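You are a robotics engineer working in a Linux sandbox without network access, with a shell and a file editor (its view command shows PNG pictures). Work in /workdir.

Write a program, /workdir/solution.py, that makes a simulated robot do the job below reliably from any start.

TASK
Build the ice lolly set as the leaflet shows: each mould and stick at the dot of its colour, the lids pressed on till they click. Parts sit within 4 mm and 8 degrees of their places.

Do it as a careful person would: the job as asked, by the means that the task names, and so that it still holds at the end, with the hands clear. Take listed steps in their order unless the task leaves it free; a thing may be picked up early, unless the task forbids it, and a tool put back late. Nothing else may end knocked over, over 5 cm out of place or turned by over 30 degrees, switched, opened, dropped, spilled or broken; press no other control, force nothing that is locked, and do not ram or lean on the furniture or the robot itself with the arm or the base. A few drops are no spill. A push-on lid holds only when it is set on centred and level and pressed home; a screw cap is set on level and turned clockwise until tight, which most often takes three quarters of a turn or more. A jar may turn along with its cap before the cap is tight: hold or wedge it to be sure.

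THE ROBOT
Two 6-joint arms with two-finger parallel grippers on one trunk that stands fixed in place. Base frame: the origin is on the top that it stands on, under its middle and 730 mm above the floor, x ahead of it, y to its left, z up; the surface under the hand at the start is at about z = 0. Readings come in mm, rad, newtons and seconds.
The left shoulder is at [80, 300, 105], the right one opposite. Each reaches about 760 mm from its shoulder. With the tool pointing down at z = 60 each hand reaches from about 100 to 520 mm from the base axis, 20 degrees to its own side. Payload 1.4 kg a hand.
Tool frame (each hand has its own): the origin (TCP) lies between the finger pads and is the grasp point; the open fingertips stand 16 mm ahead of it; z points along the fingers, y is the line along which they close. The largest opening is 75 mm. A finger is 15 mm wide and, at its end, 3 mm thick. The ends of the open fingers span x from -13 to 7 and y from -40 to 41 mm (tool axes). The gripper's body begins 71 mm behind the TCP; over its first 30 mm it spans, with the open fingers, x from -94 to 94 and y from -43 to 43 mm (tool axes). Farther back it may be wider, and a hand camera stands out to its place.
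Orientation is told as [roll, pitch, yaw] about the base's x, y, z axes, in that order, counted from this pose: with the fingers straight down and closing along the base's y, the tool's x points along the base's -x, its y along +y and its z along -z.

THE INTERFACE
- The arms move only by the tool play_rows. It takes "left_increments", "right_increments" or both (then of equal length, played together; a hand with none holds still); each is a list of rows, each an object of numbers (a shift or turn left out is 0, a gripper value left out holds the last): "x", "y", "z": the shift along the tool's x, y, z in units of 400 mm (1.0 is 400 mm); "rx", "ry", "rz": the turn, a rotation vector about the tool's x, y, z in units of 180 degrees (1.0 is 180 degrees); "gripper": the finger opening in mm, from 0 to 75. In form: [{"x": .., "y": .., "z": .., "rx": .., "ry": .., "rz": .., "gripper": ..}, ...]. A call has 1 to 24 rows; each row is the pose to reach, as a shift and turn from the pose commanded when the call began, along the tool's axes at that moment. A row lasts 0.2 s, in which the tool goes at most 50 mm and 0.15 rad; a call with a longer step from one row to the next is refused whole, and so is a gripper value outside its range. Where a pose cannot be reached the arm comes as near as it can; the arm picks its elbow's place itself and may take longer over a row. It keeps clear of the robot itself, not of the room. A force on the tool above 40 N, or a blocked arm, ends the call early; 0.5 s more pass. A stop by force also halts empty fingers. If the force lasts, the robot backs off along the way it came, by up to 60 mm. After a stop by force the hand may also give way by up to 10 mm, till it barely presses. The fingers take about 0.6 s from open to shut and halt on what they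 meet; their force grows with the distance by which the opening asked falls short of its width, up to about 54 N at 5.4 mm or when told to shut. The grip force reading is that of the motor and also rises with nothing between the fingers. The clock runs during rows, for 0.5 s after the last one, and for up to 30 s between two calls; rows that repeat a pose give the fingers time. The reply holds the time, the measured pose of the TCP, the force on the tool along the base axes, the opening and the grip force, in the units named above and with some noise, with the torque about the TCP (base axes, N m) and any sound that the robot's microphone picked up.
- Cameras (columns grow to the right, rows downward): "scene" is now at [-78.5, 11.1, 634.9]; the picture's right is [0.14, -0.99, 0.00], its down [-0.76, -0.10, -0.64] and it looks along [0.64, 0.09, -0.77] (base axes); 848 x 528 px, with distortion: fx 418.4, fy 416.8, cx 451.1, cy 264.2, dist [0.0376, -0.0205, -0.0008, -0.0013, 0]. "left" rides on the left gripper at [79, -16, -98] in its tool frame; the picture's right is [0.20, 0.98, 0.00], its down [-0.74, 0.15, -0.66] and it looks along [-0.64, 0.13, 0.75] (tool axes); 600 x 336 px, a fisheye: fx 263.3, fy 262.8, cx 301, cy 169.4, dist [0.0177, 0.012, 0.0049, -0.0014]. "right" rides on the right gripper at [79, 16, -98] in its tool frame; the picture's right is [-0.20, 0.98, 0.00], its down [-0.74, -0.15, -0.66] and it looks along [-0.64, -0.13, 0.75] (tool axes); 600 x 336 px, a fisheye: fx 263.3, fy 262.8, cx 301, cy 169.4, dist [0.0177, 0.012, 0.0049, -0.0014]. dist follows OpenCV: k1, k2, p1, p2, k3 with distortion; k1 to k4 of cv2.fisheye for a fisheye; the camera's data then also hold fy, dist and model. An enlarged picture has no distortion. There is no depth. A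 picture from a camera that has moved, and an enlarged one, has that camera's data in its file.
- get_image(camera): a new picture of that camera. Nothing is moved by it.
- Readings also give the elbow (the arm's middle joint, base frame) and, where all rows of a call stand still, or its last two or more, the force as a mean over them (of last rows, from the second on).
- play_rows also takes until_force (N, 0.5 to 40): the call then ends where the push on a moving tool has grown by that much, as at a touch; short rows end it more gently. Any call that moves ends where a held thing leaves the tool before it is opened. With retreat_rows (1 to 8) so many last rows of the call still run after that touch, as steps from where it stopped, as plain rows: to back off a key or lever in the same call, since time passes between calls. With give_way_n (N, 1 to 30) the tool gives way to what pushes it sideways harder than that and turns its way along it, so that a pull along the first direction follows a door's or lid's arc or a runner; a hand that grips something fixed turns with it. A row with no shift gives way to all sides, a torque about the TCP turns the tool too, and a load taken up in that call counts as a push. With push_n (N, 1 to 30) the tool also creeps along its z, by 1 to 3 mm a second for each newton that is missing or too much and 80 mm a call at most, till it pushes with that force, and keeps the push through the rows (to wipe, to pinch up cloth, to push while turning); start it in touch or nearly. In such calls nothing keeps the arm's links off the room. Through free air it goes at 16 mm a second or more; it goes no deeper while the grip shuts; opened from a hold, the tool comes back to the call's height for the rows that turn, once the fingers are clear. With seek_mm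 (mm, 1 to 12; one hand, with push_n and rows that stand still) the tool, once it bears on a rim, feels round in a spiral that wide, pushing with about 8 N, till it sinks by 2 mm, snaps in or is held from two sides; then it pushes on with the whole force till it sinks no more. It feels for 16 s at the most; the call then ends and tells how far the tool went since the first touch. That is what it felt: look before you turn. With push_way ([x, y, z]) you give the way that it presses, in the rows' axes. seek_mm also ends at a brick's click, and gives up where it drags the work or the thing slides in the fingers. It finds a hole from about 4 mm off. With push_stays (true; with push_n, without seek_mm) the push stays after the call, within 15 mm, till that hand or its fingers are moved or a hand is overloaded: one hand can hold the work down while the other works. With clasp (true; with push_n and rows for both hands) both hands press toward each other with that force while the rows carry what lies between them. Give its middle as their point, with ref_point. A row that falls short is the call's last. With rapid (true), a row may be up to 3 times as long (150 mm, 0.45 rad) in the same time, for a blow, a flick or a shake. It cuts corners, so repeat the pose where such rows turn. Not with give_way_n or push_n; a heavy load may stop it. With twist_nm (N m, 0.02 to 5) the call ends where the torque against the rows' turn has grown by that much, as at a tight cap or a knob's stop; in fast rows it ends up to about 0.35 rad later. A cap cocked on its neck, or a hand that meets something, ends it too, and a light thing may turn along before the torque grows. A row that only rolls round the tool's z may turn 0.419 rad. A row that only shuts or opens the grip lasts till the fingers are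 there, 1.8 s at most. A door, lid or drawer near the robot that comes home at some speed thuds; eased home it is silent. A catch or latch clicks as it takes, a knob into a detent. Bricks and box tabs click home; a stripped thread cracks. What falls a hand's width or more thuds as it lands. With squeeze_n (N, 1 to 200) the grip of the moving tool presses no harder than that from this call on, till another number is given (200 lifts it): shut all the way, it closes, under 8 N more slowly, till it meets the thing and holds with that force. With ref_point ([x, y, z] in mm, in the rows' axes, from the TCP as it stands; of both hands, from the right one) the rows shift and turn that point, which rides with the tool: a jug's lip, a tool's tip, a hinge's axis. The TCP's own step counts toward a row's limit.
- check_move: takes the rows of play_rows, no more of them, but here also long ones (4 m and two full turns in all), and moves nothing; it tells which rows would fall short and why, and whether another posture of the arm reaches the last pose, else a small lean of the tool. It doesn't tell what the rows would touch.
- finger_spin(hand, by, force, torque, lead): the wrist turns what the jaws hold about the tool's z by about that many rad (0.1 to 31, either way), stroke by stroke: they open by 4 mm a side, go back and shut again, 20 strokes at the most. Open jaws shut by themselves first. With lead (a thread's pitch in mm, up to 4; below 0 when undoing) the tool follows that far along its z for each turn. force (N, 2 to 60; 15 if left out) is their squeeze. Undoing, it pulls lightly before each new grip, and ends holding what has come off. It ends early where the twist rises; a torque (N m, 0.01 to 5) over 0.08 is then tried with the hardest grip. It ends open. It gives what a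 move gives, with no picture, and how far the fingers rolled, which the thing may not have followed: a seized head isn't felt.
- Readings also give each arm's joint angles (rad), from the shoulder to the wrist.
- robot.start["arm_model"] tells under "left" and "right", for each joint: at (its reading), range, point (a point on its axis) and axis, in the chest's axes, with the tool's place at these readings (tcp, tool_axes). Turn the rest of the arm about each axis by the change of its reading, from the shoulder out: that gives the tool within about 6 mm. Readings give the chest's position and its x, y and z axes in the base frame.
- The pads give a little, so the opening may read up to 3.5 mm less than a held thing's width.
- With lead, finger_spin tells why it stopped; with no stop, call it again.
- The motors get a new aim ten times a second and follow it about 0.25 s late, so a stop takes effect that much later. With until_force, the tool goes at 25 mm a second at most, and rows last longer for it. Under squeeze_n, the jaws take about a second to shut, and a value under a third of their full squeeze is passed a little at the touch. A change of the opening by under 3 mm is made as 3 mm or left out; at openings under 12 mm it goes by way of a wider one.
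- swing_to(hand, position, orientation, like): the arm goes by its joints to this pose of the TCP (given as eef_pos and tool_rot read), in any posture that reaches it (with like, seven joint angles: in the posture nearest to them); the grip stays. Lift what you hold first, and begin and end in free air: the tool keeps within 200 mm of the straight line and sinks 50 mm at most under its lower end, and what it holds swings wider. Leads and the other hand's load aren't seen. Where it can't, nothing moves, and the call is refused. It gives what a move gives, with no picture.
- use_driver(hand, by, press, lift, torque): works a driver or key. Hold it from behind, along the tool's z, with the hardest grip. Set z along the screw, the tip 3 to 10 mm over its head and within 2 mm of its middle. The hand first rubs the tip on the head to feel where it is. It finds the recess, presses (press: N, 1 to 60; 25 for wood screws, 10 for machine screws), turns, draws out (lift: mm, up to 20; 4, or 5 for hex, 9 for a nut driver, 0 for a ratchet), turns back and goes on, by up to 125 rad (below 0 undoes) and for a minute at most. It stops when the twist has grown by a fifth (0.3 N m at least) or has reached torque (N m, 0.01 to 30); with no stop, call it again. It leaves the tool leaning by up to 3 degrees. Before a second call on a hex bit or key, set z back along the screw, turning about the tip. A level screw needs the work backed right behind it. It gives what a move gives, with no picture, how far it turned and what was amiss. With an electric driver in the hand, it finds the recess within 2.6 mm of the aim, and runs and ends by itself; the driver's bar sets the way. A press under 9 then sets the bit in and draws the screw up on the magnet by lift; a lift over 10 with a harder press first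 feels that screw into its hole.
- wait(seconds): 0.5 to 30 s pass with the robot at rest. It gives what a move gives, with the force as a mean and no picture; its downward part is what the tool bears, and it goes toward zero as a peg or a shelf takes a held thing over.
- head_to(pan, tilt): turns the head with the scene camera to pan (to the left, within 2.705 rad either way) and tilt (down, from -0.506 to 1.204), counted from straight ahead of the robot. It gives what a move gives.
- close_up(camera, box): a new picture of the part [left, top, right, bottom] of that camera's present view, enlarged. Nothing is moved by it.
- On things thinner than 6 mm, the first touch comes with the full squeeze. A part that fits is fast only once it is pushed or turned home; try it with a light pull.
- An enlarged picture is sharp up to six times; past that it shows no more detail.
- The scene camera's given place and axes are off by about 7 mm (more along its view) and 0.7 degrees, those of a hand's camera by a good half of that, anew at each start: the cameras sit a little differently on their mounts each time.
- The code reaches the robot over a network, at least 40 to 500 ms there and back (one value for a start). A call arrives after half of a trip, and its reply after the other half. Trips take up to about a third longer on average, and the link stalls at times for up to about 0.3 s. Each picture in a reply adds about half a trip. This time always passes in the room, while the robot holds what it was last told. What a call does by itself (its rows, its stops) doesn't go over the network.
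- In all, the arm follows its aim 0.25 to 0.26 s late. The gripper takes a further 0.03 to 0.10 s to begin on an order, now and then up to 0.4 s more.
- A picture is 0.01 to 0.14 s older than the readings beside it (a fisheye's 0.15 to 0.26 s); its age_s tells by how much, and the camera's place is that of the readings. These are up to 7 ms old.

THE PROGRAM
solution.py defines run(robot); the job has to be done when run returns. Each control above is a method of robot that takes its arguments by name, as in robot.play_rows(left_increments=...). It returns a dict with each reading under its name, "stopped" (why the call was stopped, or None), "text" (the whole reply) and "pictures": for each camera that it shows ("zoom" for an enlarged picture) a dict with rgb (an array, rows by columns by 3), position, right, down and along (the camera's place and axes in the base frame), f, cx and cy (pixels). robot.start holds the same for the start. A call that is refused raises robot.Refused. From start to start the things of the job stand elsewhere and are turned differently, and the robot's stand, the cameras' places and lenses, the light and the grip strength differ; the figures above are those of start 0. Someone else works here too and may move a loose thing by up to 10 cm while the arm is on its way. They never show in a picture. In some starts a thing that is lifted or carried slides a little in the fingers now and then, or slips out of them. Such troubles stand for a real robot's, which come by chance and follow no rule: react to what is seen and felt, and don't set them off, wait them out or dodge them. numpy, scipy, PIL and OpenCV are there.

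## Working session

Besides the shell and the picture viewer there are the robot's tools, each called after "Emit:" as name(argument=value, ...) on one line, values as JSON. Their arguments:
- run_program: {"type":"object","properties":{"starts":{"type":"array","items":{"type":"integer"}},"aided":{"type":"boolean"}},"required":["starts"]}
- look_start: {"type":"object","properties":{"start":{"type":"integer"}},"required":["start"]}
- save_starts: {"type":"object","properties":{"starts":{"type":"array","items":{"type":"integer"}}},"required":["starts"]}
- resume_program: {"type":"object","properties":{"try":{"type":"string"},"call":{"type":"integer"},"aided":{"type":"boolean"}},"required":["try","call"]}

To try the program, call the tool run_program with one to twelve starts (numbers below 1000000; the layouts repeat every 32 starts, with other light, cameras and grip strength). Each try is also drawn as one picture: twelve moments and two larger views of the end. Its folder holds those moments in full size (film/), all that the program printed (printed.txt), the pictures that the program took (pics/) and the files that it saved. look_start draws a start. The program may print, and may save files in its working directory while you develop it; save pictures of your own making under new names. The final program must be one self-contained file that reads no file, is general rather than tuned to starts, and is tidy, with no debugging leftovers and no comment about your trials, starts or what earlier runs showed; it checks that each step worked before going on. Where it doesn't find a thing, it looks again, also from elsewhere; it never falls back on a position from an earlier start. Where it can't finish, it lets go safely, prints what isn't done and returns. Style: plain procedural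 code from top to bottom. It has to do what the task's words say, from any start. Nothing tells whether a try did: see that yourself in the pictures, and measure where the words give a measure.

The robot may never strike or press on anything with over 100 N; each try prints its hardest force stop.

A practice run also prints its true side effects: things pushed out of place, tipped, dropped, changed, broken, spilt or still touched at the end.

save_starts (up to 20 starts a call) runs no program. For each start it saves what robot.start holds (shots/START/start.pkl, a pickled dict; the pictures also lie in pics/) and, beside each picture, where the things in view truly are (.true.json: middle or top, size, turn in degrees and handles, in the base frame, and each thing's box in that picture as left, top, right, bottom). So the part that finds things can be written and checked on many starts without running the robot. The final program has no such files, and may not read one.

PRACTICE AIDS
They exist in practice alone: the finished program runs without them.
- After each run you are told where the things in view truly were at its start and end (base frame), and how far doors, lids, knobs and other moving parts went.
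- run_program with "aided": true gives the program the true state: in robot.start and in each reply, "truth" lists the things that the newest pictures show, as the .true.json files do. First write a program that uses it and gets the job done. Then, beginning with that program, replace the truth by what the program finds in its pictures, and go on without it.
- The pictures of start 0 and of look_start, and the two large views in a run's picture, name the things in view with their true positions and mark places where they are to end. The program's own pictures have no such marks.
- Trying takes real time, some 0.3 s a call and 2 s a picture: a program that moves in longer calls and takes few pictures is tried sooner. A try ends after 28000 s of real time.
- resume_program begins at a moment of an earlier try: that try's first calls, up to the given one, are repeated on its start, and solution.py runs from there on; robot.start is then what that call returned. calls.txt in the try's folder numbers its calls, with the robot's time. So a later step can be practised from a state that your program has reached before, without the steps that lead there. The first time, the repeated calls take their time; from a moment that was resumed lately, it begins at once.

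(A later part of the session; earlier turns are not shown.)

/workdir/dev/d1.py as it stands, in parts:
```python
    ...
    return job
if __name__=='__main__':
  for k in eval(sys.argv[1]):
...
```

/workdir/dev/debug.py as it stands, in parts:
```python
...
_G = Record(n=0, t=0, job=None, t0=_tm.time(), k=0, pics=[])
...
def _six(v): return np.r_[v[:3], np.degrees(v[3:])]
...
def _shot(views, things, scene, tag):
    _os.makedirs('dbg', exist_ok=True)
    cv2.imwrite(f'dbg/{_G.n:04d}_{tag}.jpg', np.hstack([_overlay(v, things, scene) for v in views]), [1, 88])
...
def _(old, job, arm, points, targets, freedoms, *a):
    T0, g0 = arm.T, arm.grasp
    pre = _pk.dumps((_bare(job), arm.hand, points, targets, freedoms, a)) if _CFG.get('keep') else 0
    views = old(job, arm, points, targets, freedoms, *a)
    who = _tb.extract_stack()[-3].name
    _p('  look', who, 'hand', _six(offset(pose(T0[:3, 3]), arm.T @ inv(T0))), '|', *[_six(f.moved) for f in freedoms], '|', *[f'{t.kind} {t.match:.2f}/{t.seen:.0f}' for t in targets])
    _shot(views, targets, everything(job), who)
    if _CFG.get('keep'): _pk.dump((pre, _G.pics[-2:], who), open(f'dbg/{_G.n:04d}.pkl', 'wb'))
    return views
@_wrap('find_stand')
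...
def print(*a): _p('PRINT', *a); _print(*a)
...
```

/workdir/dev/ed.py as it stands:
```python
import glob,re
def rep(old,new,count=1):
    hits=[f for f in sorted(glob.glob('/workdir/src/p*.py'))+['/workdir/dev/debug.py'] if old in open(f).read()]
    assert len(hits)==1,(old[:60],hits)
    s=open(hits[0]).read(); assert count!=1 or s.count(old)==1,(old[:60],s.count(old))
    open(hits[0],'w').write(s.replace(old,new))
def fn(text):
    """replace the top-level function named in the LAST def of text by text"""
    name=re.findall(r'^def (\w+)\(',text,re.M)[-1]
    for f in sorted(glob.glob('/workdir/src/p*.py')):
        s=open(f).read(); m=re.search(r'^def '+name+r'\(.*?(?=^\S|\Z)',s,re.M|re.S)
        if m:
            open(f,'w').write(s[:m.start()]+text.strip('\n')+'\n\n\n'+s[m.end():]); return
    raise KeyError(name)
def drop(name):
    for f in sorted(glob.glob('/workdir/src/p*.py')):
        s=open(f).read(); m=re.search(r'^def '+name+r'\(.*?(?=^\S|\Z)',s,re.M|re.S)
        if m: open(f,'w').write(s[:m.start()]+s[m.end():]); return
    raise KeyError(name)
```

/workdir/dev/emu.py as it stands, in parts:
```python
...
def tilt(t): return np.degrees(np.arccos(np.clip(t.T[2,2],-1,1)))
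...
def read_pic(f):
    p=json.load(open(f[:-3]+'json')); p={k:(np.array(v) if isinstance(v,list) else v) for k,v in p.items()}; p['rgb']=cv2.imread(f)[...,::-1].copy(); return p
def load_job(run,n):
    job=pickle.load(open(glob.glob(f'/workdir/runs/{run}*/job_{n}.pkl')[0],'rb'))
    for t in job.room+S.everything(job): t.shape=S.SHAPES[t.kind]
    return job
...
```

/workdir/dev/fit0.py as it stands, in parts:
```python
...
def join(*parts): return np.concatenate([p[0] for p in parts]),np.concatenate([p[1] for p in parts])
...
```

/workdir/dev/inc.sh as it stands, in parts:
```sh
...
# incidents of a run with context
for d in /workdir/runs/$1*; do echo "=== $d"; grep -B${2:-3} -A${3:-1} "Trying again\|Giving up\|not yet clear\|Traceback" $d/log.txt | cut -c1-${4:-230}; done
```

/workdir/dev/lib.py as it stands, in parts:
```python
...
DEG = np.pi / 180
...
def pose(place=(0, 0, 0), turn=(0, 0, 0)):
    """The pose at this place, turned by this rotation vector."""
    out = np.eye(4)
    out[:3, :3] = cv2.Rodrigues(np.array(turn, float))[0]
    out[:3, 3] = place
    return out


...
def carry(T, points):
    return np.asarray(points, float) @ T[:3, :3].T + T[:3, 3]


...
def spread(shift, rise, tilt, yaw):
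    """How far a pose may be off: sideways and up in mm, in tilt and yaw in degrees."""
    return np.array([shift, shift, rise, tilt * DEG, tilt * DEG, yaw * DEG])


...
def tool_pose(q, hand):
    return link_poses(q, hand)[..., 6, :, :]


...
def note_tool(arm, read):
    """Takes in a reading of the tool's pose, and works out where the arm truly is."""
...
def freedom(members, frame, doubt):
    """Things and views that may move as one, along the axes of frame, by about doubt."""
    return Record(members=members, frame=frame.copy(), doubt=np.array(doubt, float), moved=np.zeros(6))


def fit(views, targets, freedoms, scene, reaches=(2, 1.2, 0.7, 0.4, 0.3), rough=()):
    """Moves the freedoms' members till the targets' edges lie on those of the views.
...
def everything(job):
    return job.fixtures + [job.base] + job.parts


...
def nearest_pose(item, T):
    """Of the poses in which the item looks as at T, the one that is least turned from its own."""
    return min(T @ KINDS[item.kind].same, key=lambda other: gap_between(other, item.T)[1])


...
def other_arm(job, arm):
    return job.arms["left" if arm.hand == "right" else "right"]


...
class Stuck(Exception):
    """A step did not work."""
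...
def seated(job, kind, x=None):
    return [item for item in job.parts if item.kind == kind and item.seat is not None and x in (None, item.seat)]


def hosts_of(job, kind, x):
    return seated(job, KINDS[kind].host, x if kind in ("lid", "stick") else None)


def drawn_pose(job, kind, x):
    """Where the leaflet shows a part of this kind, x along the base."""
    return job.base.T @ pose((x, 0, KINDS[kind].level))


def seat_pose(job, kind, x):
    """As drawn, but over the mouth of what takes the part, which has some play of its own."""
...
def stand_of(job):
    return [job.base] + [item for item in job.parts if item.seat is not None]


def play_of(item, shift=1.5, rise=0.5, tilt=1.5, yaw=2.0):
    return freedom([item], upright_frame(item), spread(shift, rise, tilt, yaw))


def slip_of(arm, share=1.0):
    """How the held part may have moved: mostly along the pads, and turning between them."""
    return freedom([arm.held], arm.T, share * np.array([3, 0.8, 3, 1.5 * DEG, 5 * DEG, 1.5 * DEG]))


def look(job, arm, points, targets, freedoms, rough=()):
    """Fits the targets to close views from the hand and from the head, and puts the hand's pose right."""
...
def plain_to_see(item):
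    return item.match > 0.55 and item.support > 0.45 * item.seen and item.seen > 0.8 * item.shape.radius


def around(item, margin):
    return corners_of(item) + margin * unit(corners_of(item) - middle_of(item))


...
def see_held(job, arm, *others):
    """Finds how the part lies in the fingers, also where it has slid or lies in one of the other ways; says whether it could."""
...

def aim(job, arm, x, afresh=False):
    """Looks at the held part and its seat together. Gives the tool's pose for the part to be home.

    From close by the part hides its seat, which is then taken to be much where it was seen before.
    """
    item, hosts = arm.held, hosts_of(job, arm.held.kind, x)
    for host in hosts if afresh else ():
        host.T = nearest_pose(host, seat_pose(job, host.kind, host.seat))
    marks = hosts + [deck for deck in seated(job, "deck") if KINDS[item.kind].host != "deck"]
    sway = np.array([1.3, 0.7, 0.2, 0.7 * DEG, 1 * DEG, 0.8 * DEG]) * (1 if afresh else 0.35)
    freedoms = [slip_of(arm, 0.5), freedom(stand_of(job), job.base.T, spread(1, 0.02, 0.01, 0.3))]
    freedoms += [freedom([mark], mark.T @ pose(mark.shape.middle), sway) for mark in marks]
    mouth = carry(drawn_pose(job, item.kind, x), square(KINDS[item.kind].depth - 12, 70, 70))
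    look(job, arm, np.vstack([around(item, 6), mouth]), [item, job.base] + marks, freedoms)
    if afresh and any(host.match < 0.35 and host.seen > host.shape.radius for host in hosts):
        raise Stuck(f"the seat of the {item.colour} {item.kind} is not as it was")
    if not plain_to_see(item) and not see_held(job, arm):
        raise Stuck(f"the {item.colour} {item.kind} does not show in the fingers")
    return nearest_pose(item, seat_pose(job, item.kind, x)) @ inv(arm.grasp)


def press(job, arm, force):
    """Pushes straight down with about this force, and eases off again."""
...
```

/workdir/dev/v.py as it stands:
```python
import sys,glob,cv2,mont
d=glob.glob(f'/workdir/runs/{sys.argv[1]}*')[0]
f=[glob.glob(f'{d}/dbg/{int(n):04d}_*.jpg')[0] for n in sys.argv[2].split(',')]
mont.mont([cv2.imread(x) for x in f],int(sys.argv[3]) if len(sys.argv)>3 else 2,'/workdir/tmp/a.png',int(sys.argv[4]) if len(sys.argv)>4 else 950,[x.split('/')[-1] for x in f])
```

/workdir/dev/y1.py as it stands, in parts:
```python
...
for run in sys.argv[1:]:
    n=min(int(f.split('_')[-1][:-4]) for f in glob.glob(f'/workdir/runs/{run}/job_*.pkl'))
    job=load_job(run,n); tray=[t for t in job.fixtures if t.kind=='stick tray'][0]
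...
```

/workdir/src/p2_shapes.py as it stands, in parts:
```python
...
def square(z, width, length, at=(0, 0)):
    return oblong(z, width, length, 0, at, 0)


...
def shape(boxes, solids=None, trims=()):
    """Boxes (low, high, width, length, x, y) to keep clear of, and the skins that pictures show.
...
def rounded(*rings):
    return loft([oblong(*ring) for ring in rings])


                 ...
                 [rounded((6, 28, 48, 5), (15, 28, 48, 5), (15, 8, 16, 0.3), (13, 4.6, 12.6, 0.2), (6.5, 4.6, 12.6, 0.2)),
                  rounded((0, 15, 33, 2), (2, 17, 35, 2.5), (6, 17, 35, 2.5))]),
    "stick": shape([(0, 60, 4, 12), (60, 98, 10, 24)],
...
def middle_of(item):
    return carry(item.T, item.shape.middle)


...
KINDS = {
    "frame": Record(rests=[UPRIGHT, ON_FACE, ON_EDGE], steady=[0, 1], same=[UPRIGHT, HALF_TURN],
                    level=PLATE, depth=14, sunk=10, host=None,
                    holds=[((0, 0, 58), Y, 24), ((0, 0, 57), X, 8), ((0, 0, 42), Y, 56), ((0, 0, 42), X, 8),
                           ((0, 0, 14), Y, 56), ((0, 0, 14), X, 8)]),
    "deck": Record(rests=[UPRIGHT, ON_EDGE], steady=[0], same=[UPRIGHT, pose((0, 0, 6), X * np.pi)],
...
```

View /workdir/tmp/a.png

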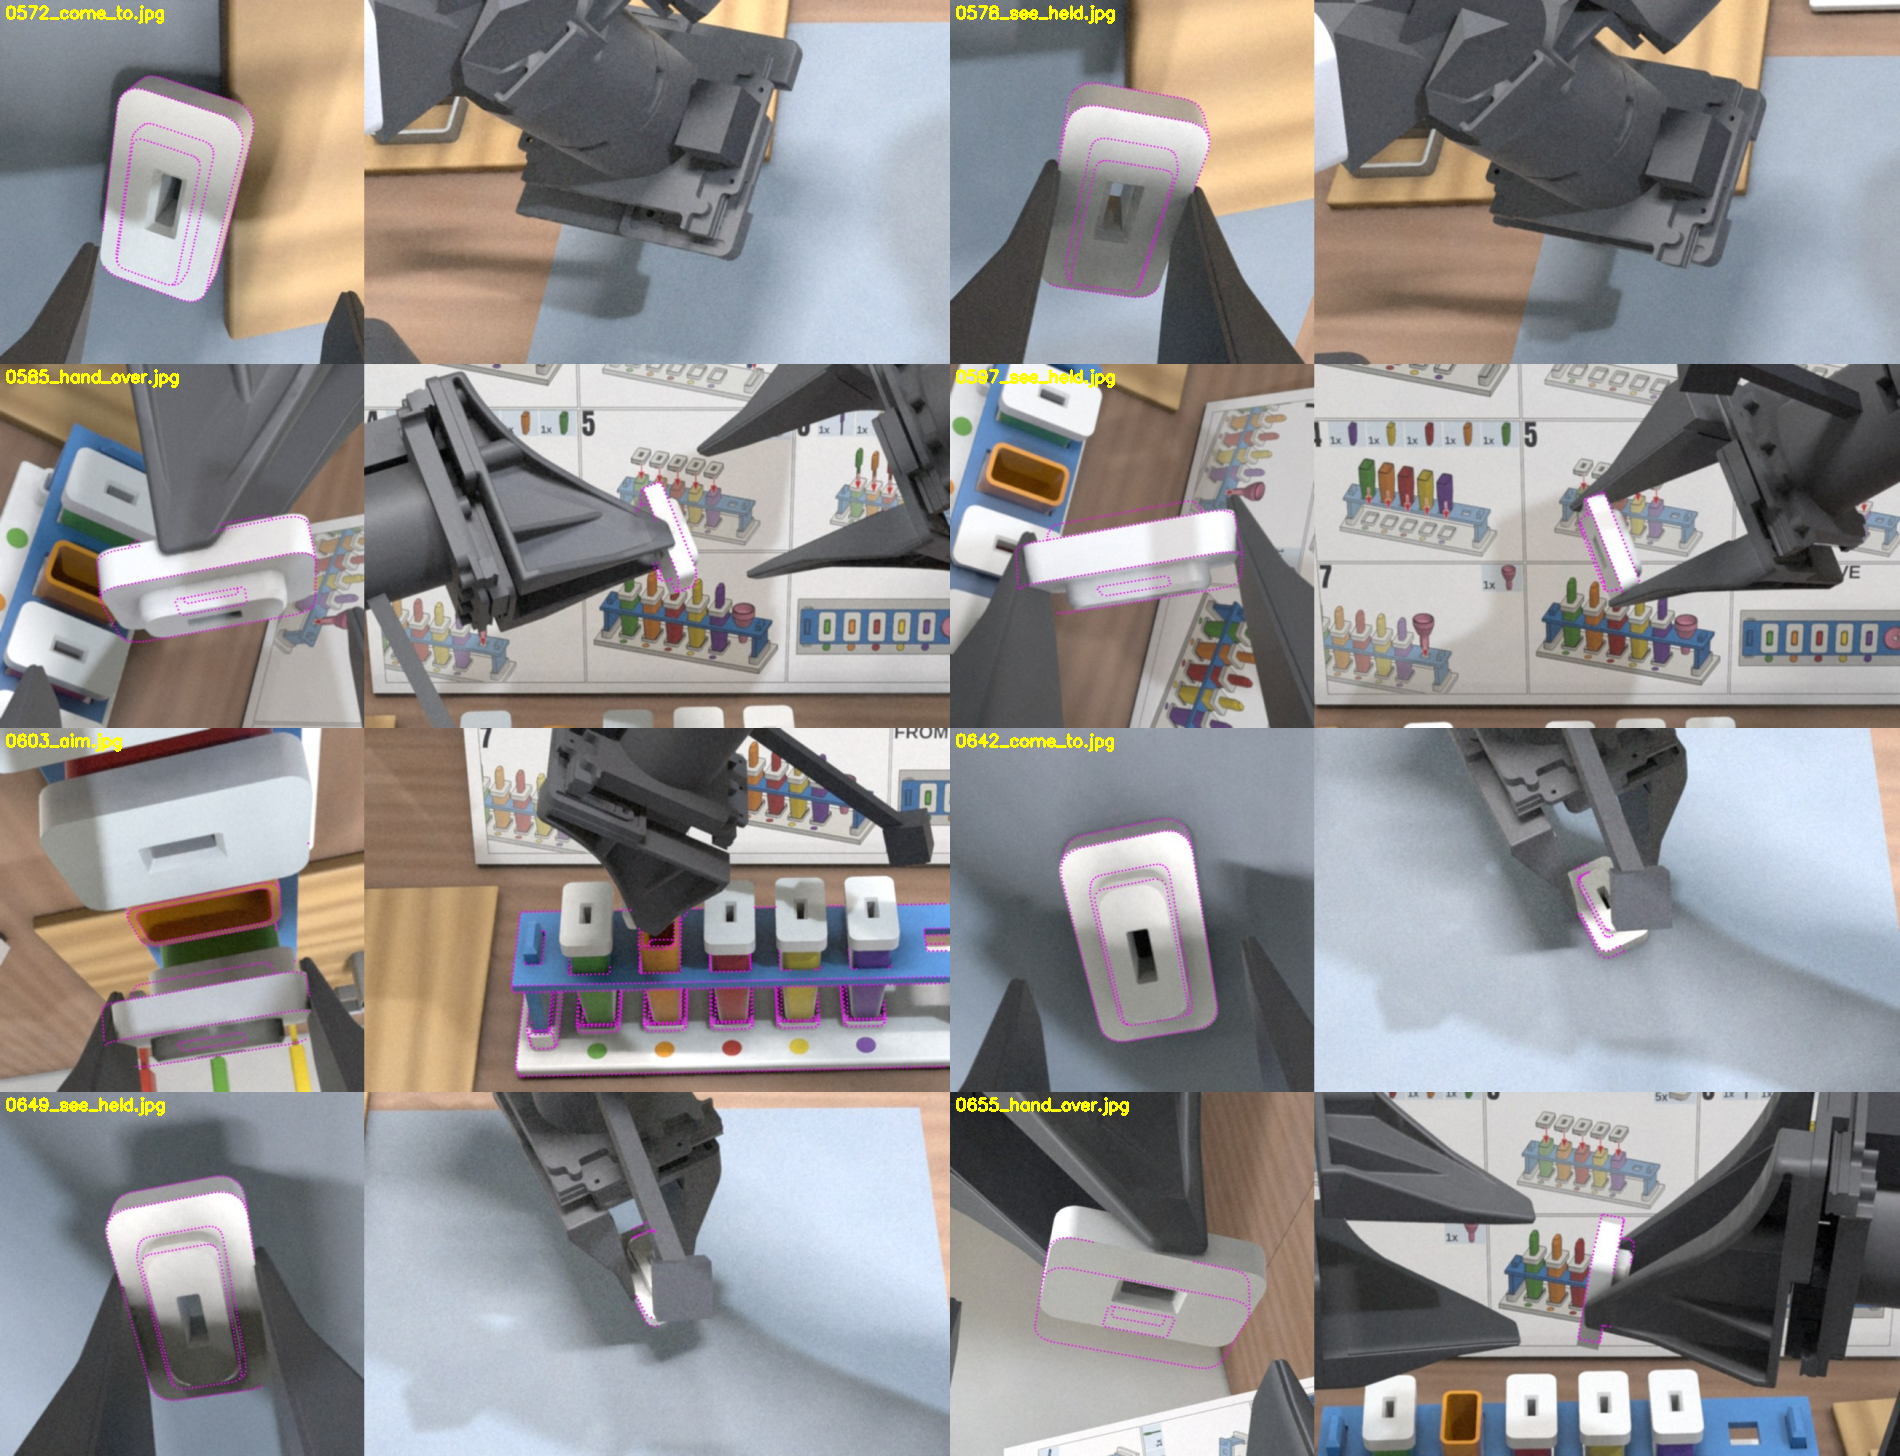

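```bash
cd /workdir/dev; python3 - <<'E'
from ed import *
rep('''                  rounded((0, 15, 33, 2), (2, 17, 35, 2.5), (6, 17, 35, 2.5))]),''',
'''                  rounded((5.5, 4.6, 12.6, 0.2), (0, 4.6, 12.6, 0.2), (0, 15, 33, 2), (2, 17, 35, 2.5), (6, 17, 35, 2.5))]),''')
E
cat > y3.py <<'E'
from emu import *
import re
FLIP=S.pose((0,0,21),S.X*np.pi)
def replay_come(run,planline,n):
    N=max(k for k in (int(f.split('_')[-1][:-4]) for f in glob.glob(f'/workdir/runs/{run}/job_*.pkl')) if k<n)
    job=load_job(run,N); hand=re.search(r' (left|right) cost',planline).group(1)
    at=np.array(re.search(r'\[([^\]]*)\] yaw',planline).group(1).split(),float)
    c=[t for t in job.parts if t.kind=='lid' and np.linalg.norm(S.middle_of(t)-at)<1]
    if not c: return None
    pics=[read_pic(f'/workdir/runs/{run}/pics/{k:03d}_zoom.png') for k in (n-1,n)]
    it=iter(pics); job.robot=S.Record(close_up=lambda **k:dict(pictures=dict(zoom=next(it))))
    arm=job.arms[hand]; arm.fix=arm.stand; o=S.other_arm(job,arm); S.note_tool(o,S.tool_pose(S.PARKED,o.hand))
    for a in job.arms.values(): a.opening=60
    return job,arm,c[0]
if __name__=='__main__':
  for d in sorted(glob.glob('/workdir/runs/043*')+glob.glob('/workdir/runs/036*')):
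    run=d.split('/')[-1]; plan=None
    for l in open(d+'/log.txt'):
        if 'PLAN' in l: plan=l
        if 'look come_to' in l and ' lid ' in l:
            n=int(l[1:].split()[0]); r=replay_come(run,plan,n)
            if r is None: continue
            job,arm,item=r
            views=S.look(job,arm,S.around(item,12),[item],[S.play_of(item,4,0.5,2,4)],(5,))
            a=(item.match,item.seen,item.support)
            item.T=item.T@FLIP
            S.fit(views,[item],[S.play_of(item,2,2,4,4)],S.everything(job),(2,1.2,0.7,0.4,0.3))
            print(run,n,'tilt %.0f'%(180-tilt(item)),'as is %.2f %.0f %.0f'%a,'flipped %.2f %.0f %.0f'%(item.match,item.seen,item.support),'ratio %.2f'%(item.support/a[2]))
E
python3 y3.py
```

```text
Traceback (most recent call last):
  File "/workdir/dev/y3.py", line 21, in <module>
    n=int(l[1:].split()[0]); r=replay_come(run,plan,n)
                               ~~~~~~~~~~~^^^^^^^^^^^^
  File "/workdir/dev/y3.py", line 10, in replay_come
    pics=[read_pic(f'/workdir/runs/{run}/pics/{k:03d}_zoom.png') for k in (n-1,n)]
          ~~~~~~~~^^^^^^^^^^^^^^^^^^^^^^^^^^^^^^^^^^^^^^^^^^^^^^
  File "/workdir/dev/emu.py", line 43, in read_pic
    p=json.load(open(f[:-3]+'json')); p={k:(np.array(v) if isinstance(v,list) else v) for k,v in p.items()}; p['rgb']=cv2.imread(f)[...,::-1].copy(); return p
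                ~~~~^^^^^^^^^^^^^^^
FileNotFoundError: [Errno 2] No such file or directory: '/workdir/runs/043_start64/pics/381_zoom.json'
```

```bash
cd /workdir; sed -n 281,338p runs/043_start71/log.txt | cut -c1-290
```

```text
[471 584s 533r] PLAN white lid [433.3 217.8  16.5] yaw 2.4 tilt 0.0 m 0.94/227 x -20 left cost 3.1 skew 0 tilt 26 ['48 [-7.1  0.  20.8] [ 0.4  0.  -0.9]'] 
[471 584s 533r]     route left 51 gaps 31 16 16 [-0.2  0.2  1.8  0.7  0.1  0.2]
[473 591s 535r]     settle (3, 2) x 1 z 66.8 left [ 0.1 -0.2  0.1] 0.3deg F [ 3.3 -0.5  1. ]
[475 591s 538r]   look come_to hand [ 1.6 -0.7 -0.4 -0.  -0.1  0.1] | [-0.5 -0.2  0.4  0.1 -0.4 -0.2] | lid 0.98/434
[476 593s 538r]     settle (1.5, 3) x 1 z 54.1 left [-0.8 -0.5 -0.8] 0.1deg F [ 4.6 -1.4  0.7]
[477 594s 539r]     settle (1.1, 4) x 1 z 30.1 left [ 0.4 -0.9 -0.9] 0.1deg F [-0.8  0.7  2.6]
[478 596s 540r]     fingers 0 45 -> 46.8 42.0
[481 598s 544r]   look see_held hand [ 0.4 -0.7  1.   0.   0.  -0. ] | [ 0.8  0.2  0.2 -0.1  0.2  0.2] | lid 0.73/255
[481 598s 545r]     route left 51 gaps 24 20 20 [-0.6  0.5  1.1  1.2 -0.4 -0.9]
[484 605s 551r]   stand [ 0.2  0.5  0.  -0.   0.   0.2] 0.54
[486 605s 553r]   look aim hand [-2.5 -3.8 -1.2  0.  -1.1 -0. ] | [-0.2  0.2  0.3  0.  -0.1 -0. ] [-0.3 -0.2  0.  -0.  -0.  -0.2] [-0.7 -1.1 -0.  -0.9  0.2 -0.7] [ 0.2  1.2 -0.5  0.1 -0.   0.2] | lid 0.78/169 base 0.64/964 mould 0.83/196 deck 0.96/983
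[487 607s 554r]     settle (2, 2) x 1 z 122.9 left [ 0.3 -0.5  3. ] 0.3deg F [-4.8  1.7 -2.3]
[488 608s 554r]     settle (1.2, 3) x 1 z 113.9 left [-0.1 -0.2  1.9] 0.1deg F [ 7.2 -4.5  2.1]
[490 608s 557r]   look aim hand [ 0.4 -0.6  0.2  0.   0.   0.2] | [-0.1  0.   0.2 -0.2 -0.  -0.2] [ 0.2 -0.4  0.  -0.  -0.   0. ] [ 1.2  0.1 -0.1 -0.   0.9  0. ] [ 0.2 -0.1  0.   0.1  0.2  0.1] | lid 0.80/129 base 0.64/953 mould 0.53/129 deck 0.96/926
[492 611s 558r]     settle (1.2, 3) x 2 z 114.0 left [ 0.3 -0.8 -0.7] 0.1deg F [-7.4  3.6 -4.3]
[494 611s 561r]   look aim hand [ 0.4 -1.5  1.7 -0.2 -0.   0.1] | [-0.1 -0.   0.2 -0.1 -0.2  0. ] [ 0.1 -0.   0.  -0.   0.  -0. ] [-1.2  0.  -0.  -0.1 -0.2 -0.1] [-0.2 -0.1  0.  -0.1 -0.2 -0.1] | lid 0.63/146 base 0.63/952 mould 0.80/137 deck 0.97/935
[495 613s 562r]     settle (0.6, 7) x 1 z 111.1 left [-0.6  0.1 -0.3] 0.3deg F [ 4.6 -1.4  2. ]
[498 617s 565r]     press 8 moved [-0.5  0.9 -0. ] high 4.0 clicks 2
[500 622s 571r]     press 22 moved [ 5.   0.1 -2.2] high 1.7 clicks 2
[502 629s 578r]     press 31 moved [ 0.2 -0.1 -0.3] high 1.4 clicks 2
[503 634s 585r]    TEXT ['stopped in row 22 (left hand): the arm was blocked; the commanded pose is now the measured one']
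[503 634s 585r] FAILED white lid [421.3  24.9  90.5] yaw -89.0 tilt 2.3 m 0.63/146 off [3.9 6.3 2. ]
[503 634s 585r] PRINT Trying again: the left arm was stopped: stopped in row 22 (left hand): the arm was blocked; the commanded pose is now the measured one
[507 637s 591r]   look see_held hand [ 2.4 -0.7  2.3 -0.2 -0.1  0.1] | [ 0.3 -0.1 -0.5  0.2  0.2  0.2] | lid 0.83/122
[508 639s 592r]     route left 3 gaps 27 21 21 [-0.6  0.5  1.1  1.2 -0.4 -0.9]
[511 640s 595r]   stand [-0.1  0.3  0.  -0.  -0.   0. ] 0.53
[513 640s 598r]   look aim hand [-0.9 -2.1 -1.8  0.1 -0.9  0.3] | [-0.1  0.   0.1  0.1 -0.   0.1] [-0.  -0.1  0.  -0.  -0.  -0.1] [-0.4  0.  -0.2 -0.7  0.3 -0.4] [-0.2  0.5 -0.3  0.1 -0.   0.1] | lid 0.81/169 base 0.63/987 mould 0.84/206 deck 0.98/983
[514 643s 599r]     settle (2, 2) x 1 z 122.9 left [-0.1 -0.7 -0.8] 0.2deg F [ 5.3 -2.4  1.3]
[515 644s 599r]     settle (1.2, 3) x 1 z 113.9 left [ 0.8 -0.3  0.9] 0.2deg F [ 8.5 -3.7  2.2]
[517 644s 602r]   look aim hand [ 0.  -1.4  0.8 -0.1 -0.2  0.1] | [-0.2  0.   0.3 -0.2 -0.  -0.2] [ 0.1 -0.3  0.  -0.  -0.   0. ] [ 0.2  0.1 -0.  -0.1  0.2 -0. ] [ 0.1 -0.1  0.  -0.   0.1  0. ] | lid 0.77/122 base 0.63/944 mould 0.75/139 deck 0.98/932
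[524 652s 606r]     settle (0.6, 7) x 7 z 111.0 left [ 0.1  0.2 -0.5] 0.1deg F [ 1.7 -1.   1.7]
[527 656s 610r]     press 8 moved [ 0.   0.4 -1.8] high -0.5 clicks 2
[528 659s 613r]    TEXT ['heard: snap']
[529 661s 614r]     press 22 moved [ 0.5  0.4 -1.1] high -1.6 clicks 3
[530 662s 615r]     fingers 57.0 -> 56.9 0.1
[533 664s 618r]   look place hand [-0.1 -1.8  1.4 -0.3  0.2  0. ] | [ 0.2 -0.7  0.3  0.  -0.9 -0.5] | lid 0.88/223 mould 0.69/95
[533 664s 618r] PLACED white lid [413.2  27.6  88.8] yaw -88.7 tilt 1.0 m 0.88/223 off [ 1.1 -1.6  0.3]
[534 664s 620r] PLAN white lid [569.7 280.7   7.5] yaw -25.1 tilt 0.0 m 0.98/219 x -100 left cost 5.2 skew 0 tilt 21 ['28 [ 0.  -5.6 19.6] [ 0.   0.4 -0.9]'] 
[534 664s 620r]     route left 80 gaps 37 20 20 [-0.1  0.9  0.7  1.3  0.3  1.2]
[537 676s 624r]     settle (3, 2) x 1 z 56.6 left [-0.5 -0.4  2.5] 0.3deg F [-8.9  1.3 -2.5]
[539 676s 626r]   look come_to hand [-1.1  1.  -1.4  0.1  0.1  0.1] | [-0.8 -0.4  0.5  0.3 -0.1  0.2] | lid 0.91/408
[542 679s 627r]     settle (1.5, 3) x 3 z 44.0 left [-1.4 -1.  -2.4] 0.4deg F [-5.4  1.8 -1.6]
[543 681s 628r]     settle (1.1, 4) x 1 z 20.0 left [ 0.1 -0.8 -1.6] 0.4deg F [10.7 -1.4  0.4]
[544 682s 629r]     fingers 0 45 -> 26.9 41.8
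[547 684s 633r]   look see_held hand [-2.1  0.4  0.7 -0.   0.2  0.1] | [-0.5  0.3 -0.6  0.4 -0.6  1.7] | lid 0.82/242
[547 684s 633r]     route left 38 gaps 33 21 21 [-0.5  0.3  1.4  1.1  0.2  0.6]
[550 689s 638r]   stand [0.1 0.2 0.  0.  0.  0. ] 0.54
[552 689s 641r]   look aim hand [ 0.6 -1.2 -0.7  0.2 -0.3 -0.1] | [ 0.  -0.   0.   0.1 -0.1  0. ] [-0.2 -0.4  0.  -0.  -0.   0.6] [ 0.8  0.6  0.  -0.1 -0.3 -0.6] [ 0.1  0.1 -0.  -0.   0.1 -0.4] | lid 0.81/97 base 0.36/624 mould 0.72/114 deck 0.98/753
[553 692s 641r]     settle (2, 2) x 1 z 121.5 left [-0.2 -1.1  1.9] 0.4deg F [ 2.8 -1.6  0.8]
[555 694s 642r]     settle (1.2, 3) x 2 z 112.5 left [-0.3 -0.8  1.3] 0.2deg F [ 2.5 -1.2 -0.8]
[557 694s 645r]   look aim hand [-0.2 -0.3  0.1  0.1  0.2  0. ] | [ 0.1  0.  -0.1 -0.  -0.1 -0. ] [-0.1 -0.   0.  -0.  -0.   0.2] [ 0.1  0.1  0.  -0.1  0.  -0. ] [-0.1  0.1  0.   0.1 -0.  -0.2] | lid 0.85/117 base 0.37/589 mould 0.63/51 deck 0.95/638
[558 696s 646r]     settle (0.6, 7) x 1 z 109.4 left [-0.3  0.4 -0.8] 0.2deg F [ 3.5 -2.5  1.3]
[561 700s 650r]     press 8 moved [-0.1  0.1 -0.3] high 0.6 clicks 3
[562 703s 653r]    TEXT ['heard: snap']
[563 705s 655r]     press 22 moved [-0.3  0.1 -1.4] high -0.9 clicks 4
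[564 706s 655r]     fingers 37.0 -> 37.1 0.0
[567 708s 658r]   look place hand [-1.5  0.3 -0.3 -0.2  0.1  0.1] | [ 0.3 -0.6 -0.3  0.8 -4.3 -0.1] | lid 0.78/162 mould 0.49/69
[567 708s 658r] PLACED white lid [411.3 107.   88.2] yaw -87.6 tilt 4.4 m 0.78/162 off [ 1.9  0.5 -0.3]
```

```bash
cd /workdir/dev; ls ../runs/043_start71/pics | wc -l; ls ../runs/043_start71/pics | tail -4; python3 v.py 043_start71 486,490,494,517 1 1500
```

```text
822
998_zoom.json
998_zoom.png
999_zoom.json
999_zoom.png
```

View /workdir/tmp/a.png

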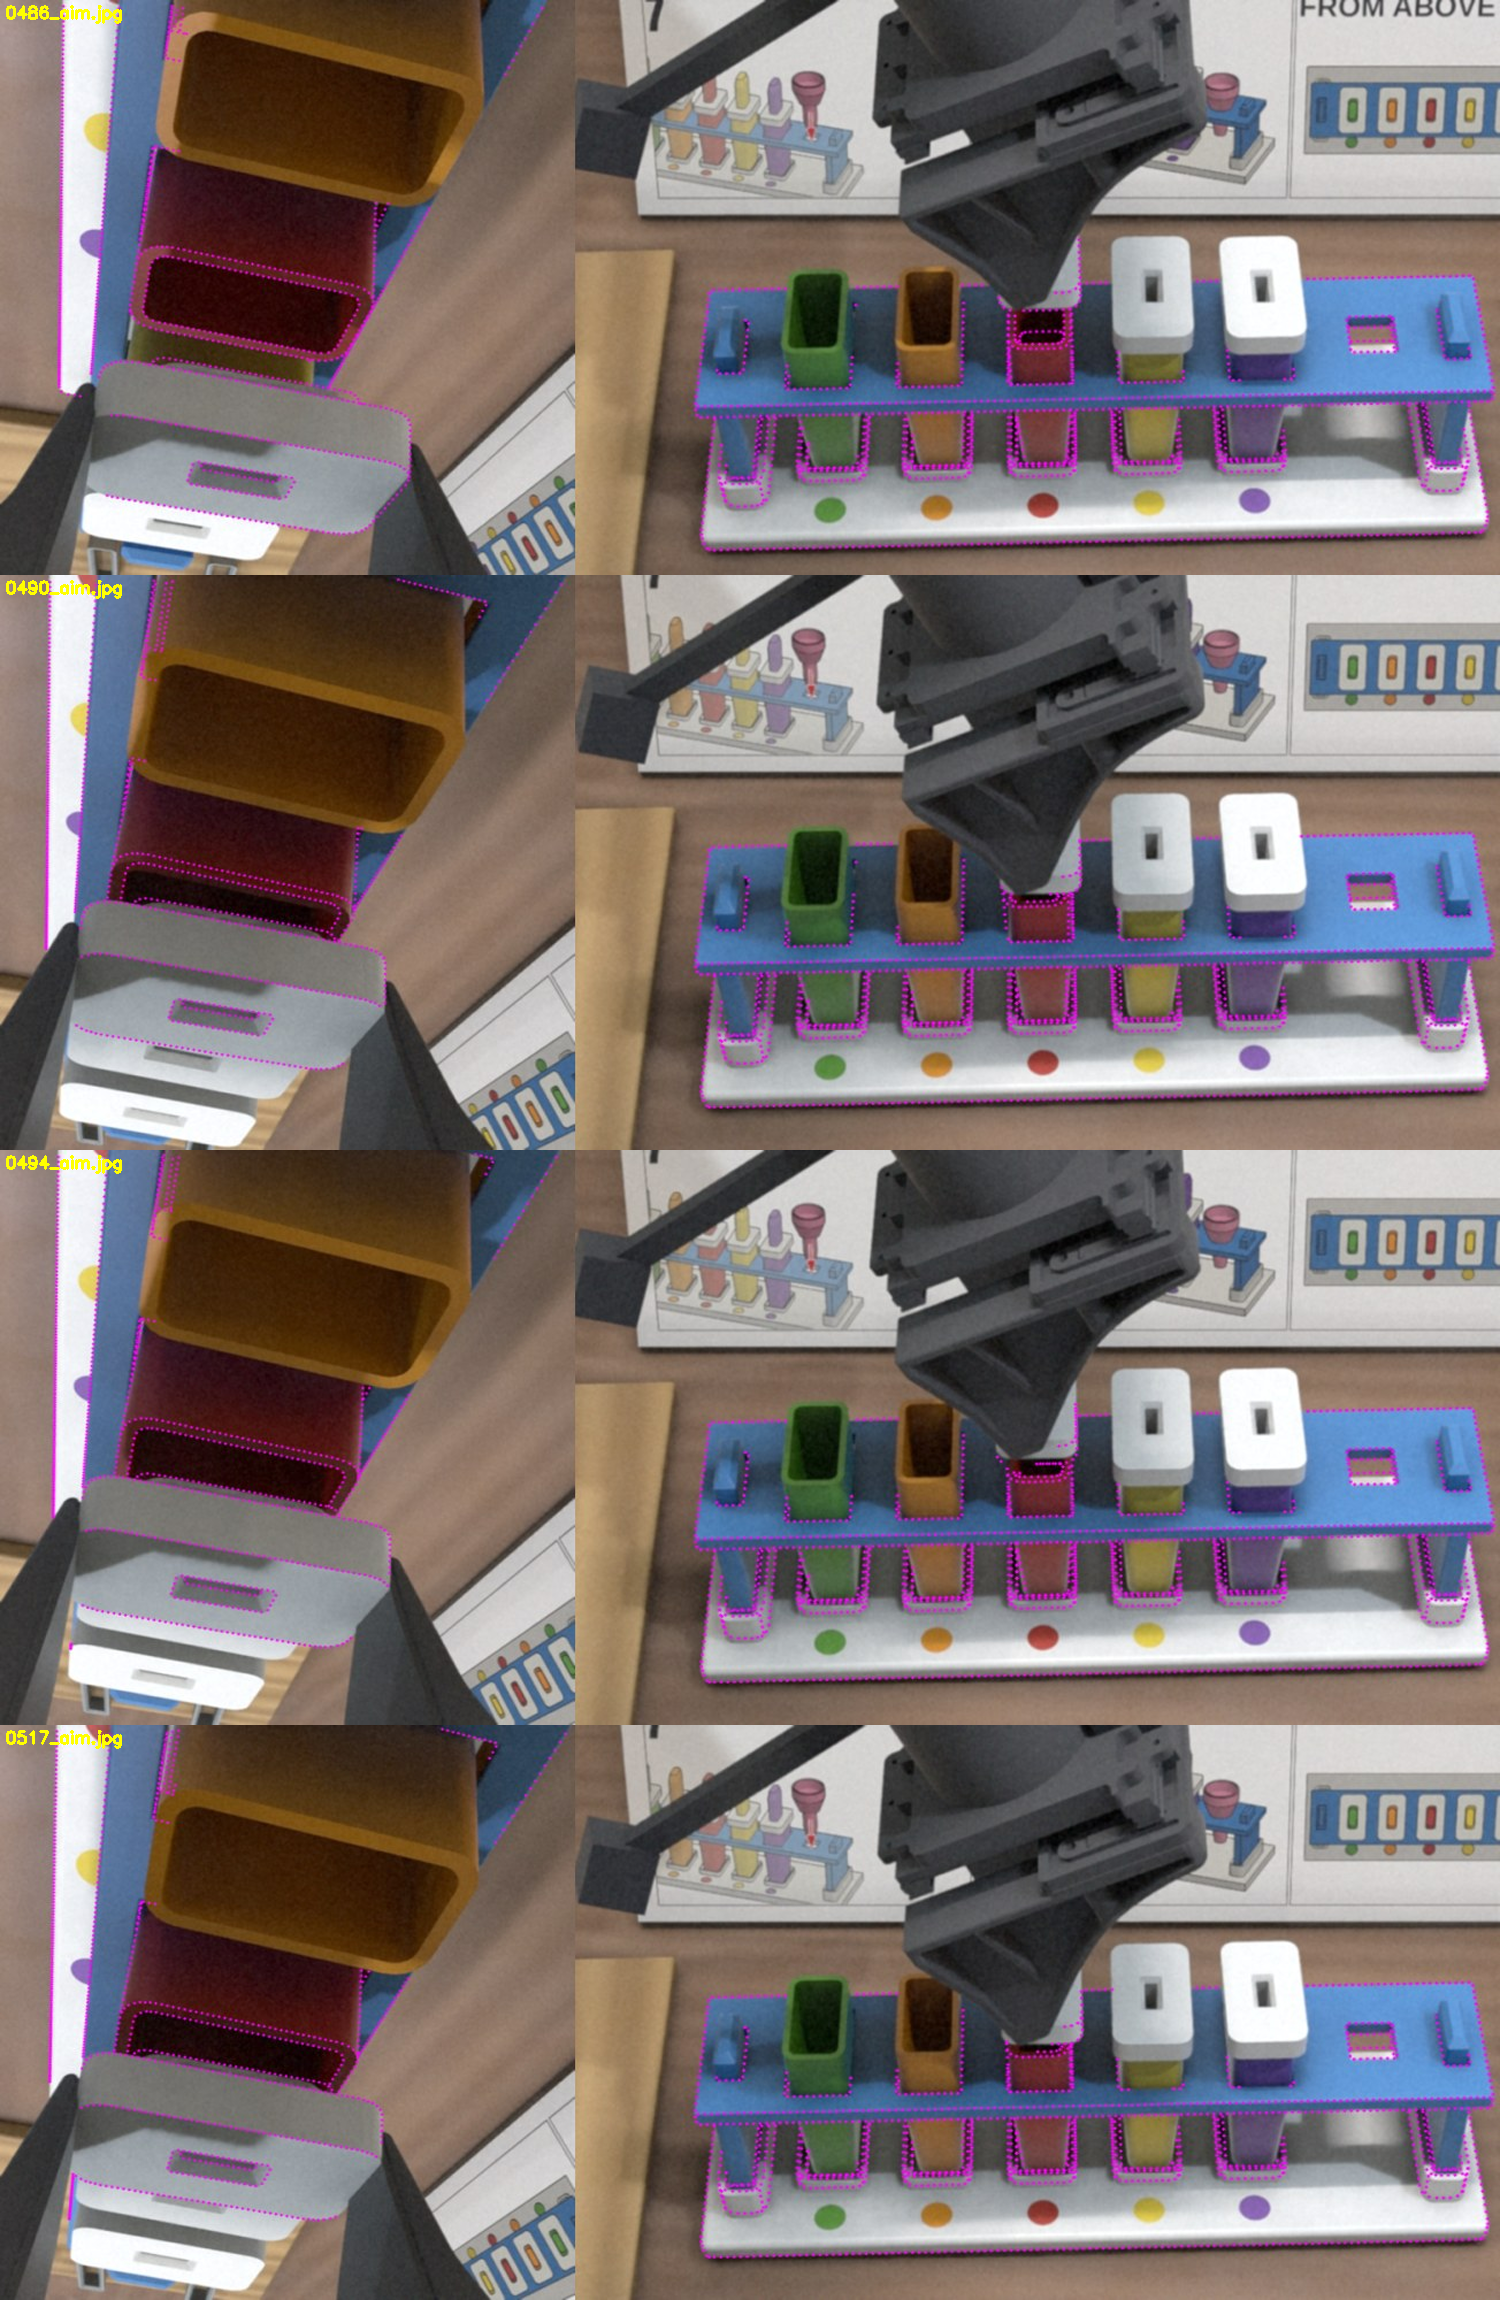

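```bash
cd /workdir/dev; cat > st.py <<'E'
import sys,glob,re,numpy as np
np.set_printoptions(precision=2,suppress=True,linewidth=200)
C={}; P=[]; tries={}
for pat in sys.argv[1:]:
  for d in sorted(glob.glob(f'/workdir/runs/{pat}*')):
    prev=''; seq=[]; kind=None; first=True
    for l in open(d+'/log.txt'):
        if 'PLAN' in l: kind=l.split('PLAN')[1].split()[1]
        if 'look aim' in l:
            v=np.array(re.search(r'hand \[([^\]]*)\]',l).group(1).split(),float)
            if 'settle (1.2, 3)' in prev: C.setdefault(kind,[]).append(v)
            else: tries.setdefault(kind,[0,0])[0]+=1
        if 'PLACED' in l: tries.setdefault(kind,[0,0])[1]+=1
        if ' press ' in l and kind=='lid':
            m=re.search(r'press (\d+) moved \[([^\]]*)\] high (\S+) clicks (\d+)',l); 
            if m.group(1)=='8': P.append([])
            if P: P[-1].append(f"{m.group(3)}")
        if 'snap' in l and P and kind=='lid': P[-1].append('*')
        prev=l
for k,v in C.items(): v=np.array(v); print(k,len(v),'rms',np.sqrt((v**2).mean(0)),'max',np.abs(v).max(0),'tries/placed',tries[k])
print(' | '.join(' '.join(p) for p in P))
E
python3 st.py 043 036; cat ../runs/043_start64/calls.txt | sed -n 378,384p | cut -c1-150; ls ../runs/043_start64/pics | grep ^38
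```

```text
frame 24 rms [0.43 0.51 0.68 0.08 0.08 0.11] max [0.8 1.2 1.7 0.1 0.2 0.3] tries/placed [24, 24]
deck 12 rms [0.44 0.49 0.77 0.13 0.2  0.13] max [0.7 1.5 2.  0.3 0.5 0.3] tries/placed [12, 12]
mould 65 rms [0.69 0.78 0.75 0.11 0.16 0.14] max [2.2 2.6 2.  0.4 0.9 0.3] tries/placed [62, 60]
lid 80 rms [0.75 1.02 0.67 0.17 0.13 0.14] max [1.9 1.8 1.9 0.5 0.4 0.4] tries/placed [78, 59]
stick 52 rms [0.69 0.99 0.67 0.11 0.14 0.13] max [1.4 2.3 1.9 0.3 0.4 0.4] tries/placed [51, 48]
filler 10 rms [0.52 0.61 0.49 0.11 0.31 0.13] max [0.7 1.2 1.1 0.2 0.9 0.3] tries/placed [10, 10]
1.4 * -0.3 | 1.4 * 0.3 | 0.9 * -0.5 | 0.7 * -0.7 | 1.6 * 0.1 | 6.2 | 6.2 | 2.0 * 0.8 | 1.2 * -0.4 | 1.7 * -0.1 | 2.4 * 1.4 | 1.8 * 0.5 | 1.8 * -0.2 | 1.2 * -0.2 | 1.6 * -0.3 | 1.6 * 0.2 | 2.0 * 0.4 | 2.5 * 1.1 | 1.1 * -0.3 | 1.7 * 0.2 | 1.7 * 0.2 | 1.7 * 0.4 | 0.9 * -0.3 | 0.9 * -0.2 | 0.9 * -1.0 | 0.2 * -1.0 | 1.0 * -0.7 | 1.4 * -0.3 | 0.2 * -1.1 | 0.5 * -0.9 | 1.2 * -0.5 | 1.7 * 0.3 | -0.4 * -0.9 | -0.4 * -2.4 | 4.0 1.7 1.4 | -0.5 * -1.6 | 0.6 * -0.9 | -2.0 -3.2 | 6.2 | 4.7 | 8.4 | 5.6 | 6.2 | 7.3 | 4.8 | 5.8 | 5.1 | 4.9 | 2.4 * -1.6 | 1.6 * -0.0 | 0.6 * -0.4 | 2.2 * 0.6 | 2.1 * 0.8 | 5.4 | 1.5 * -0.0 | 3.4 * 1.9 | 5.6 | 1.5 * 0.1 | 1.4 * 0.1 | 2.1 * 0.8 | 1.5 * 0.1 | 4.6 | 0.1 * -1.5 | 5.9 | 0.5 * -0.9 | 0.9 * -0.2 | 1.5 * -0.1 | 2.9 * 1.4 | 1.1 * -0.4 | 1.3 * 0.1 | 2.1 * 0.9 | 1.8 * 0.8 | 0.9 * -0.1 | 1.6 * 0.5 | 6.0 | 1.1 * -0.3 | 1.0 * -0.1 | 1.3 * -0.1
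378 465.5 s get_image
379 470.7 s play_rows
380 471.8 s play_rows
381 472.0 s close_up
382 472.2 s close_up
383 473.4 s play_rows
384 474.7 s play_rows
380_zoom.json
380_zoom.png
381_scene.json
381_scene.png
385_zoom.json
385_zoom.png
386_zoom.json
386_zoom.png
```

```bash
cd /workdir/dev; df -h /workdir | tail -1; du -sh ../runs; python3 - <<'E'
from ed import *
fn('''
def aim(job, arm, x, afresh=False):
    """Looks at the held part together with its seat and all that stands near. Gives the tool's pose for the part to be home.

    From close by the part hides its seat, which is then taken to be much where it was seen before.
    """
    item, hosts = arm.held, hosts_of(job, arm.held.kind, x)
    marks = [mark for kind in KINDS for mark in seated(job, kind) if abs(mark.seat - x) < 45 or "deck" in (kind, item.kind)]
    for mark in marks if afresh else ():
        if mark.kind != "deck":
            mark.T = nearest_pose(mark, seat_pose(job, mark.kind, mark.seat))
    sway = np.array([1.3, 0.7, 0.2, 0.7 * DEG, 1 * DEG, 0.8 * DEG]) * (1 if afresh else 0.35)
    freedoms = [slip_of(arm, 0.5), freedom(stand_of(job), job.base.T, spread(1, 0.02, 0.01, 0.3))]
    freedoms += [freedom([mark], mark.T @ pose(mark.shape.middle), sway) for mark in marks]
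    mouth = carry(drawn_pose(job, item.kind, x), square(KINDS[item.kind].depth - 12, 70, 70))
    look(job, arm, np.vstack([around(item, 6), mouth]), [item, job.base] + marks, freedoms)
    if afresh and any(host.match < 0.35 and host.seen > host.shape.radius for host in hosts):
        raise Stuck(f"the seat of the {item.colour} {item.kind} is not as it was")
    if not plain_to_see(item) and not see_held(job, arm):
        raise Stuck(f"the {item.colour} {item.kind} does not show in the fingers")
    return nearest_pose(item, seat_pose(job, item.kind, x)) @ inv(arm.grasp)
''')
rep('''    T0, g0 = arm.T, arm.grasp
''','''    T0, g0, fix0 = arm.T, arm.grasp, arm.fix
''')
rep('''    _shot(views, targets, everything(job), who)
''','''    _shot(views, targets, everything(job), who)
    _pk.dump((_G.n, who, arm.hand, targets[0].kind, arm.q, arm.trail, fix0, arm.fix, arm.T, arm.grasp), open('looks.pkl', 'ab'))
''')
rep('''*[_six(f.moved) for f in freedoms], '|',''','''*[_six(f.moved) for f in freedoms[:2]], '|',''')
E
python3 - <<'E'
s=open('y3.py').read()
s=s.replace("""    pics=[read_pic(f'/workdir/runs/{run}/pics/{k:03d}_zoom.png') for k in (n-1,n)]
""","""    for o in (0,-1,1,-2,2,3,4,5,6,7,8,99):
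        F=[f'/workdir/runs/{run}/pics/{k+o:03d}_zoom.png' for k in (n-1,n)]
        if all(map(os.path.exists,F)):
            pics=[read_pic(f) for f in F]
            if pics[0]['position'][2]<400 and pics[1]['position'][2]>500 and np.linalg.norm(pics[0]['position']-at)<230: break
    if o==99: return None
""")
open('y3.py','w').write(s)
E
python3 y3.py
```

```text
/dev/vda        252G  6.0G   76G   8% /
4.3G	../runsTraceback (most recent call last):
  File "/workdir/dev/y3.py", line 33, in <module>
    print(run,n,'tilt %.0f'%(180-tilt(item)),'as is %.2f %.0f %.0f'%a,'flipped %.2f %.0f %.0f'%(item.match,item.seen,item.support),'ratio %.2f'%(item.support/a[2]))
                                                                                                                                                 ~~~~~~~~~~~~^~~~~
ZeroDivisionError: float division by zero
```

```bash
cd /workdir/dev; cat ../runs/043_start71/pics/571_zoom.json; echo; ls ../runs/043_start71/pics | grep '^57'; grep -n "^57[0-3] " ../runs/043_start71/calls.txt; sed -i 's|item.support/a\[2\]|item.support/(a[2]+1e-9)|' y3.py; python3 y3.py | head -70
```

```text
570_scene.json
570_scene.png
574_zoom.json
574_zoom.png
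575_zoom.json
575_zoom.png
570:570 717.1 s play_rows
571:571 717.4 s close_up
572:572 717.7 s close_up
573:573 719.0 s play_rows
043_start64 382 tilt 0 as is 0.00 0 0 flipped 0.00 0 0 ratio 0.00
043_start64 412 tilt 0 as is 0.99 205 249 flipped 0.92 221 203 ratio 0.81
043_start64 444 tilt 0 as is 0.97 279 318 flipped 0.96 248 245 ratio 0.77
043_start64 476 tilt 1 as is 0.86 309 279 flipped 0.84 279 193 ratio 0.69
043_start64 507 tilt 0 as is 0.96 248 316 flipped 0.91 260 228 ratio 0.72
043_start66 455 tilt 9 as is 0.84 234 210 flipped 0.68 248 89 ratio 0.42
043_start67 355 tilt 0 as is 0.00 0 0 flipped 0.00 0 0 ratio 0.00
043_start67 422 tilt 8 as is 0.56 311 37 flipped 0.48 291 5 ratio 0.13
043_start67 436 tilt 0 as is 0.00 0 0 flipped 0.00 0 0 ratio 0.00
043_start67 473 tilt 0 as is 0.00 0 0 flipped 0.00 0 0 ratio 0.00
043_start68 385 tilt 0 as is 0.00 0 0 flipped 0.00 0 0 ratio 0.00
043_start68 417 tilt 1 as is 0.95 221 256 flipped 0.89 236 190 ratio 0.74
043_start68 454 tilt 0 as is 0.90 277 273 flipped 0.85 249 176 ratio 0.65
043_start68 488 tilt 6 as is 0.85 306 270 flipped 0.74 300 146 ratio 0.54
043_start69 453 tilt 0 as is 0.73 198 170 flipped 0.86 203 161 ratio 0.94
043_start69 483 tilt 0 as is 0.00 0 0 flipped 0.00 0 0 ratio 0.00
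043_start69 516 tilt 1 as is 0.94 162 219 flipped 0.85 176 124 ratio 0.57
043_start70 414 tilt 0 as is 0.97 297 323 flipped 0.96 265 250 ratio 0.77
043_start70 449 tilt 2 as is 0.44 333 -25 flipped 0.32 345 -114 ratio 4.58
043_start71 397 tilt 0 as is 0.00 0 0 flipped 0.00 0 0 ratio 0.00
043_start71 439 tilt 0 as is 0.64 174 84 flipped 0.75 182 160 ratio 1.89
043_start71 475 tilt 10 as is 0.77 198 160 flipped 0.53 227 35 ratio 0.22
043_start75 433 tilt 0 as is 0.80 204 172 flipped 0.85 183 143 ratio 0.83
043_start75 466 tilt 0 as is 0.00 0 0 flipped 0.00 0 0 ratio 0.00
043_start75 500 tilt 11 as is 0.88 261 263 flipped 0.79 297 188 ratio 0.71cat: ../runs/043_start71/pics/571_zoom.json: No such file or directory
```

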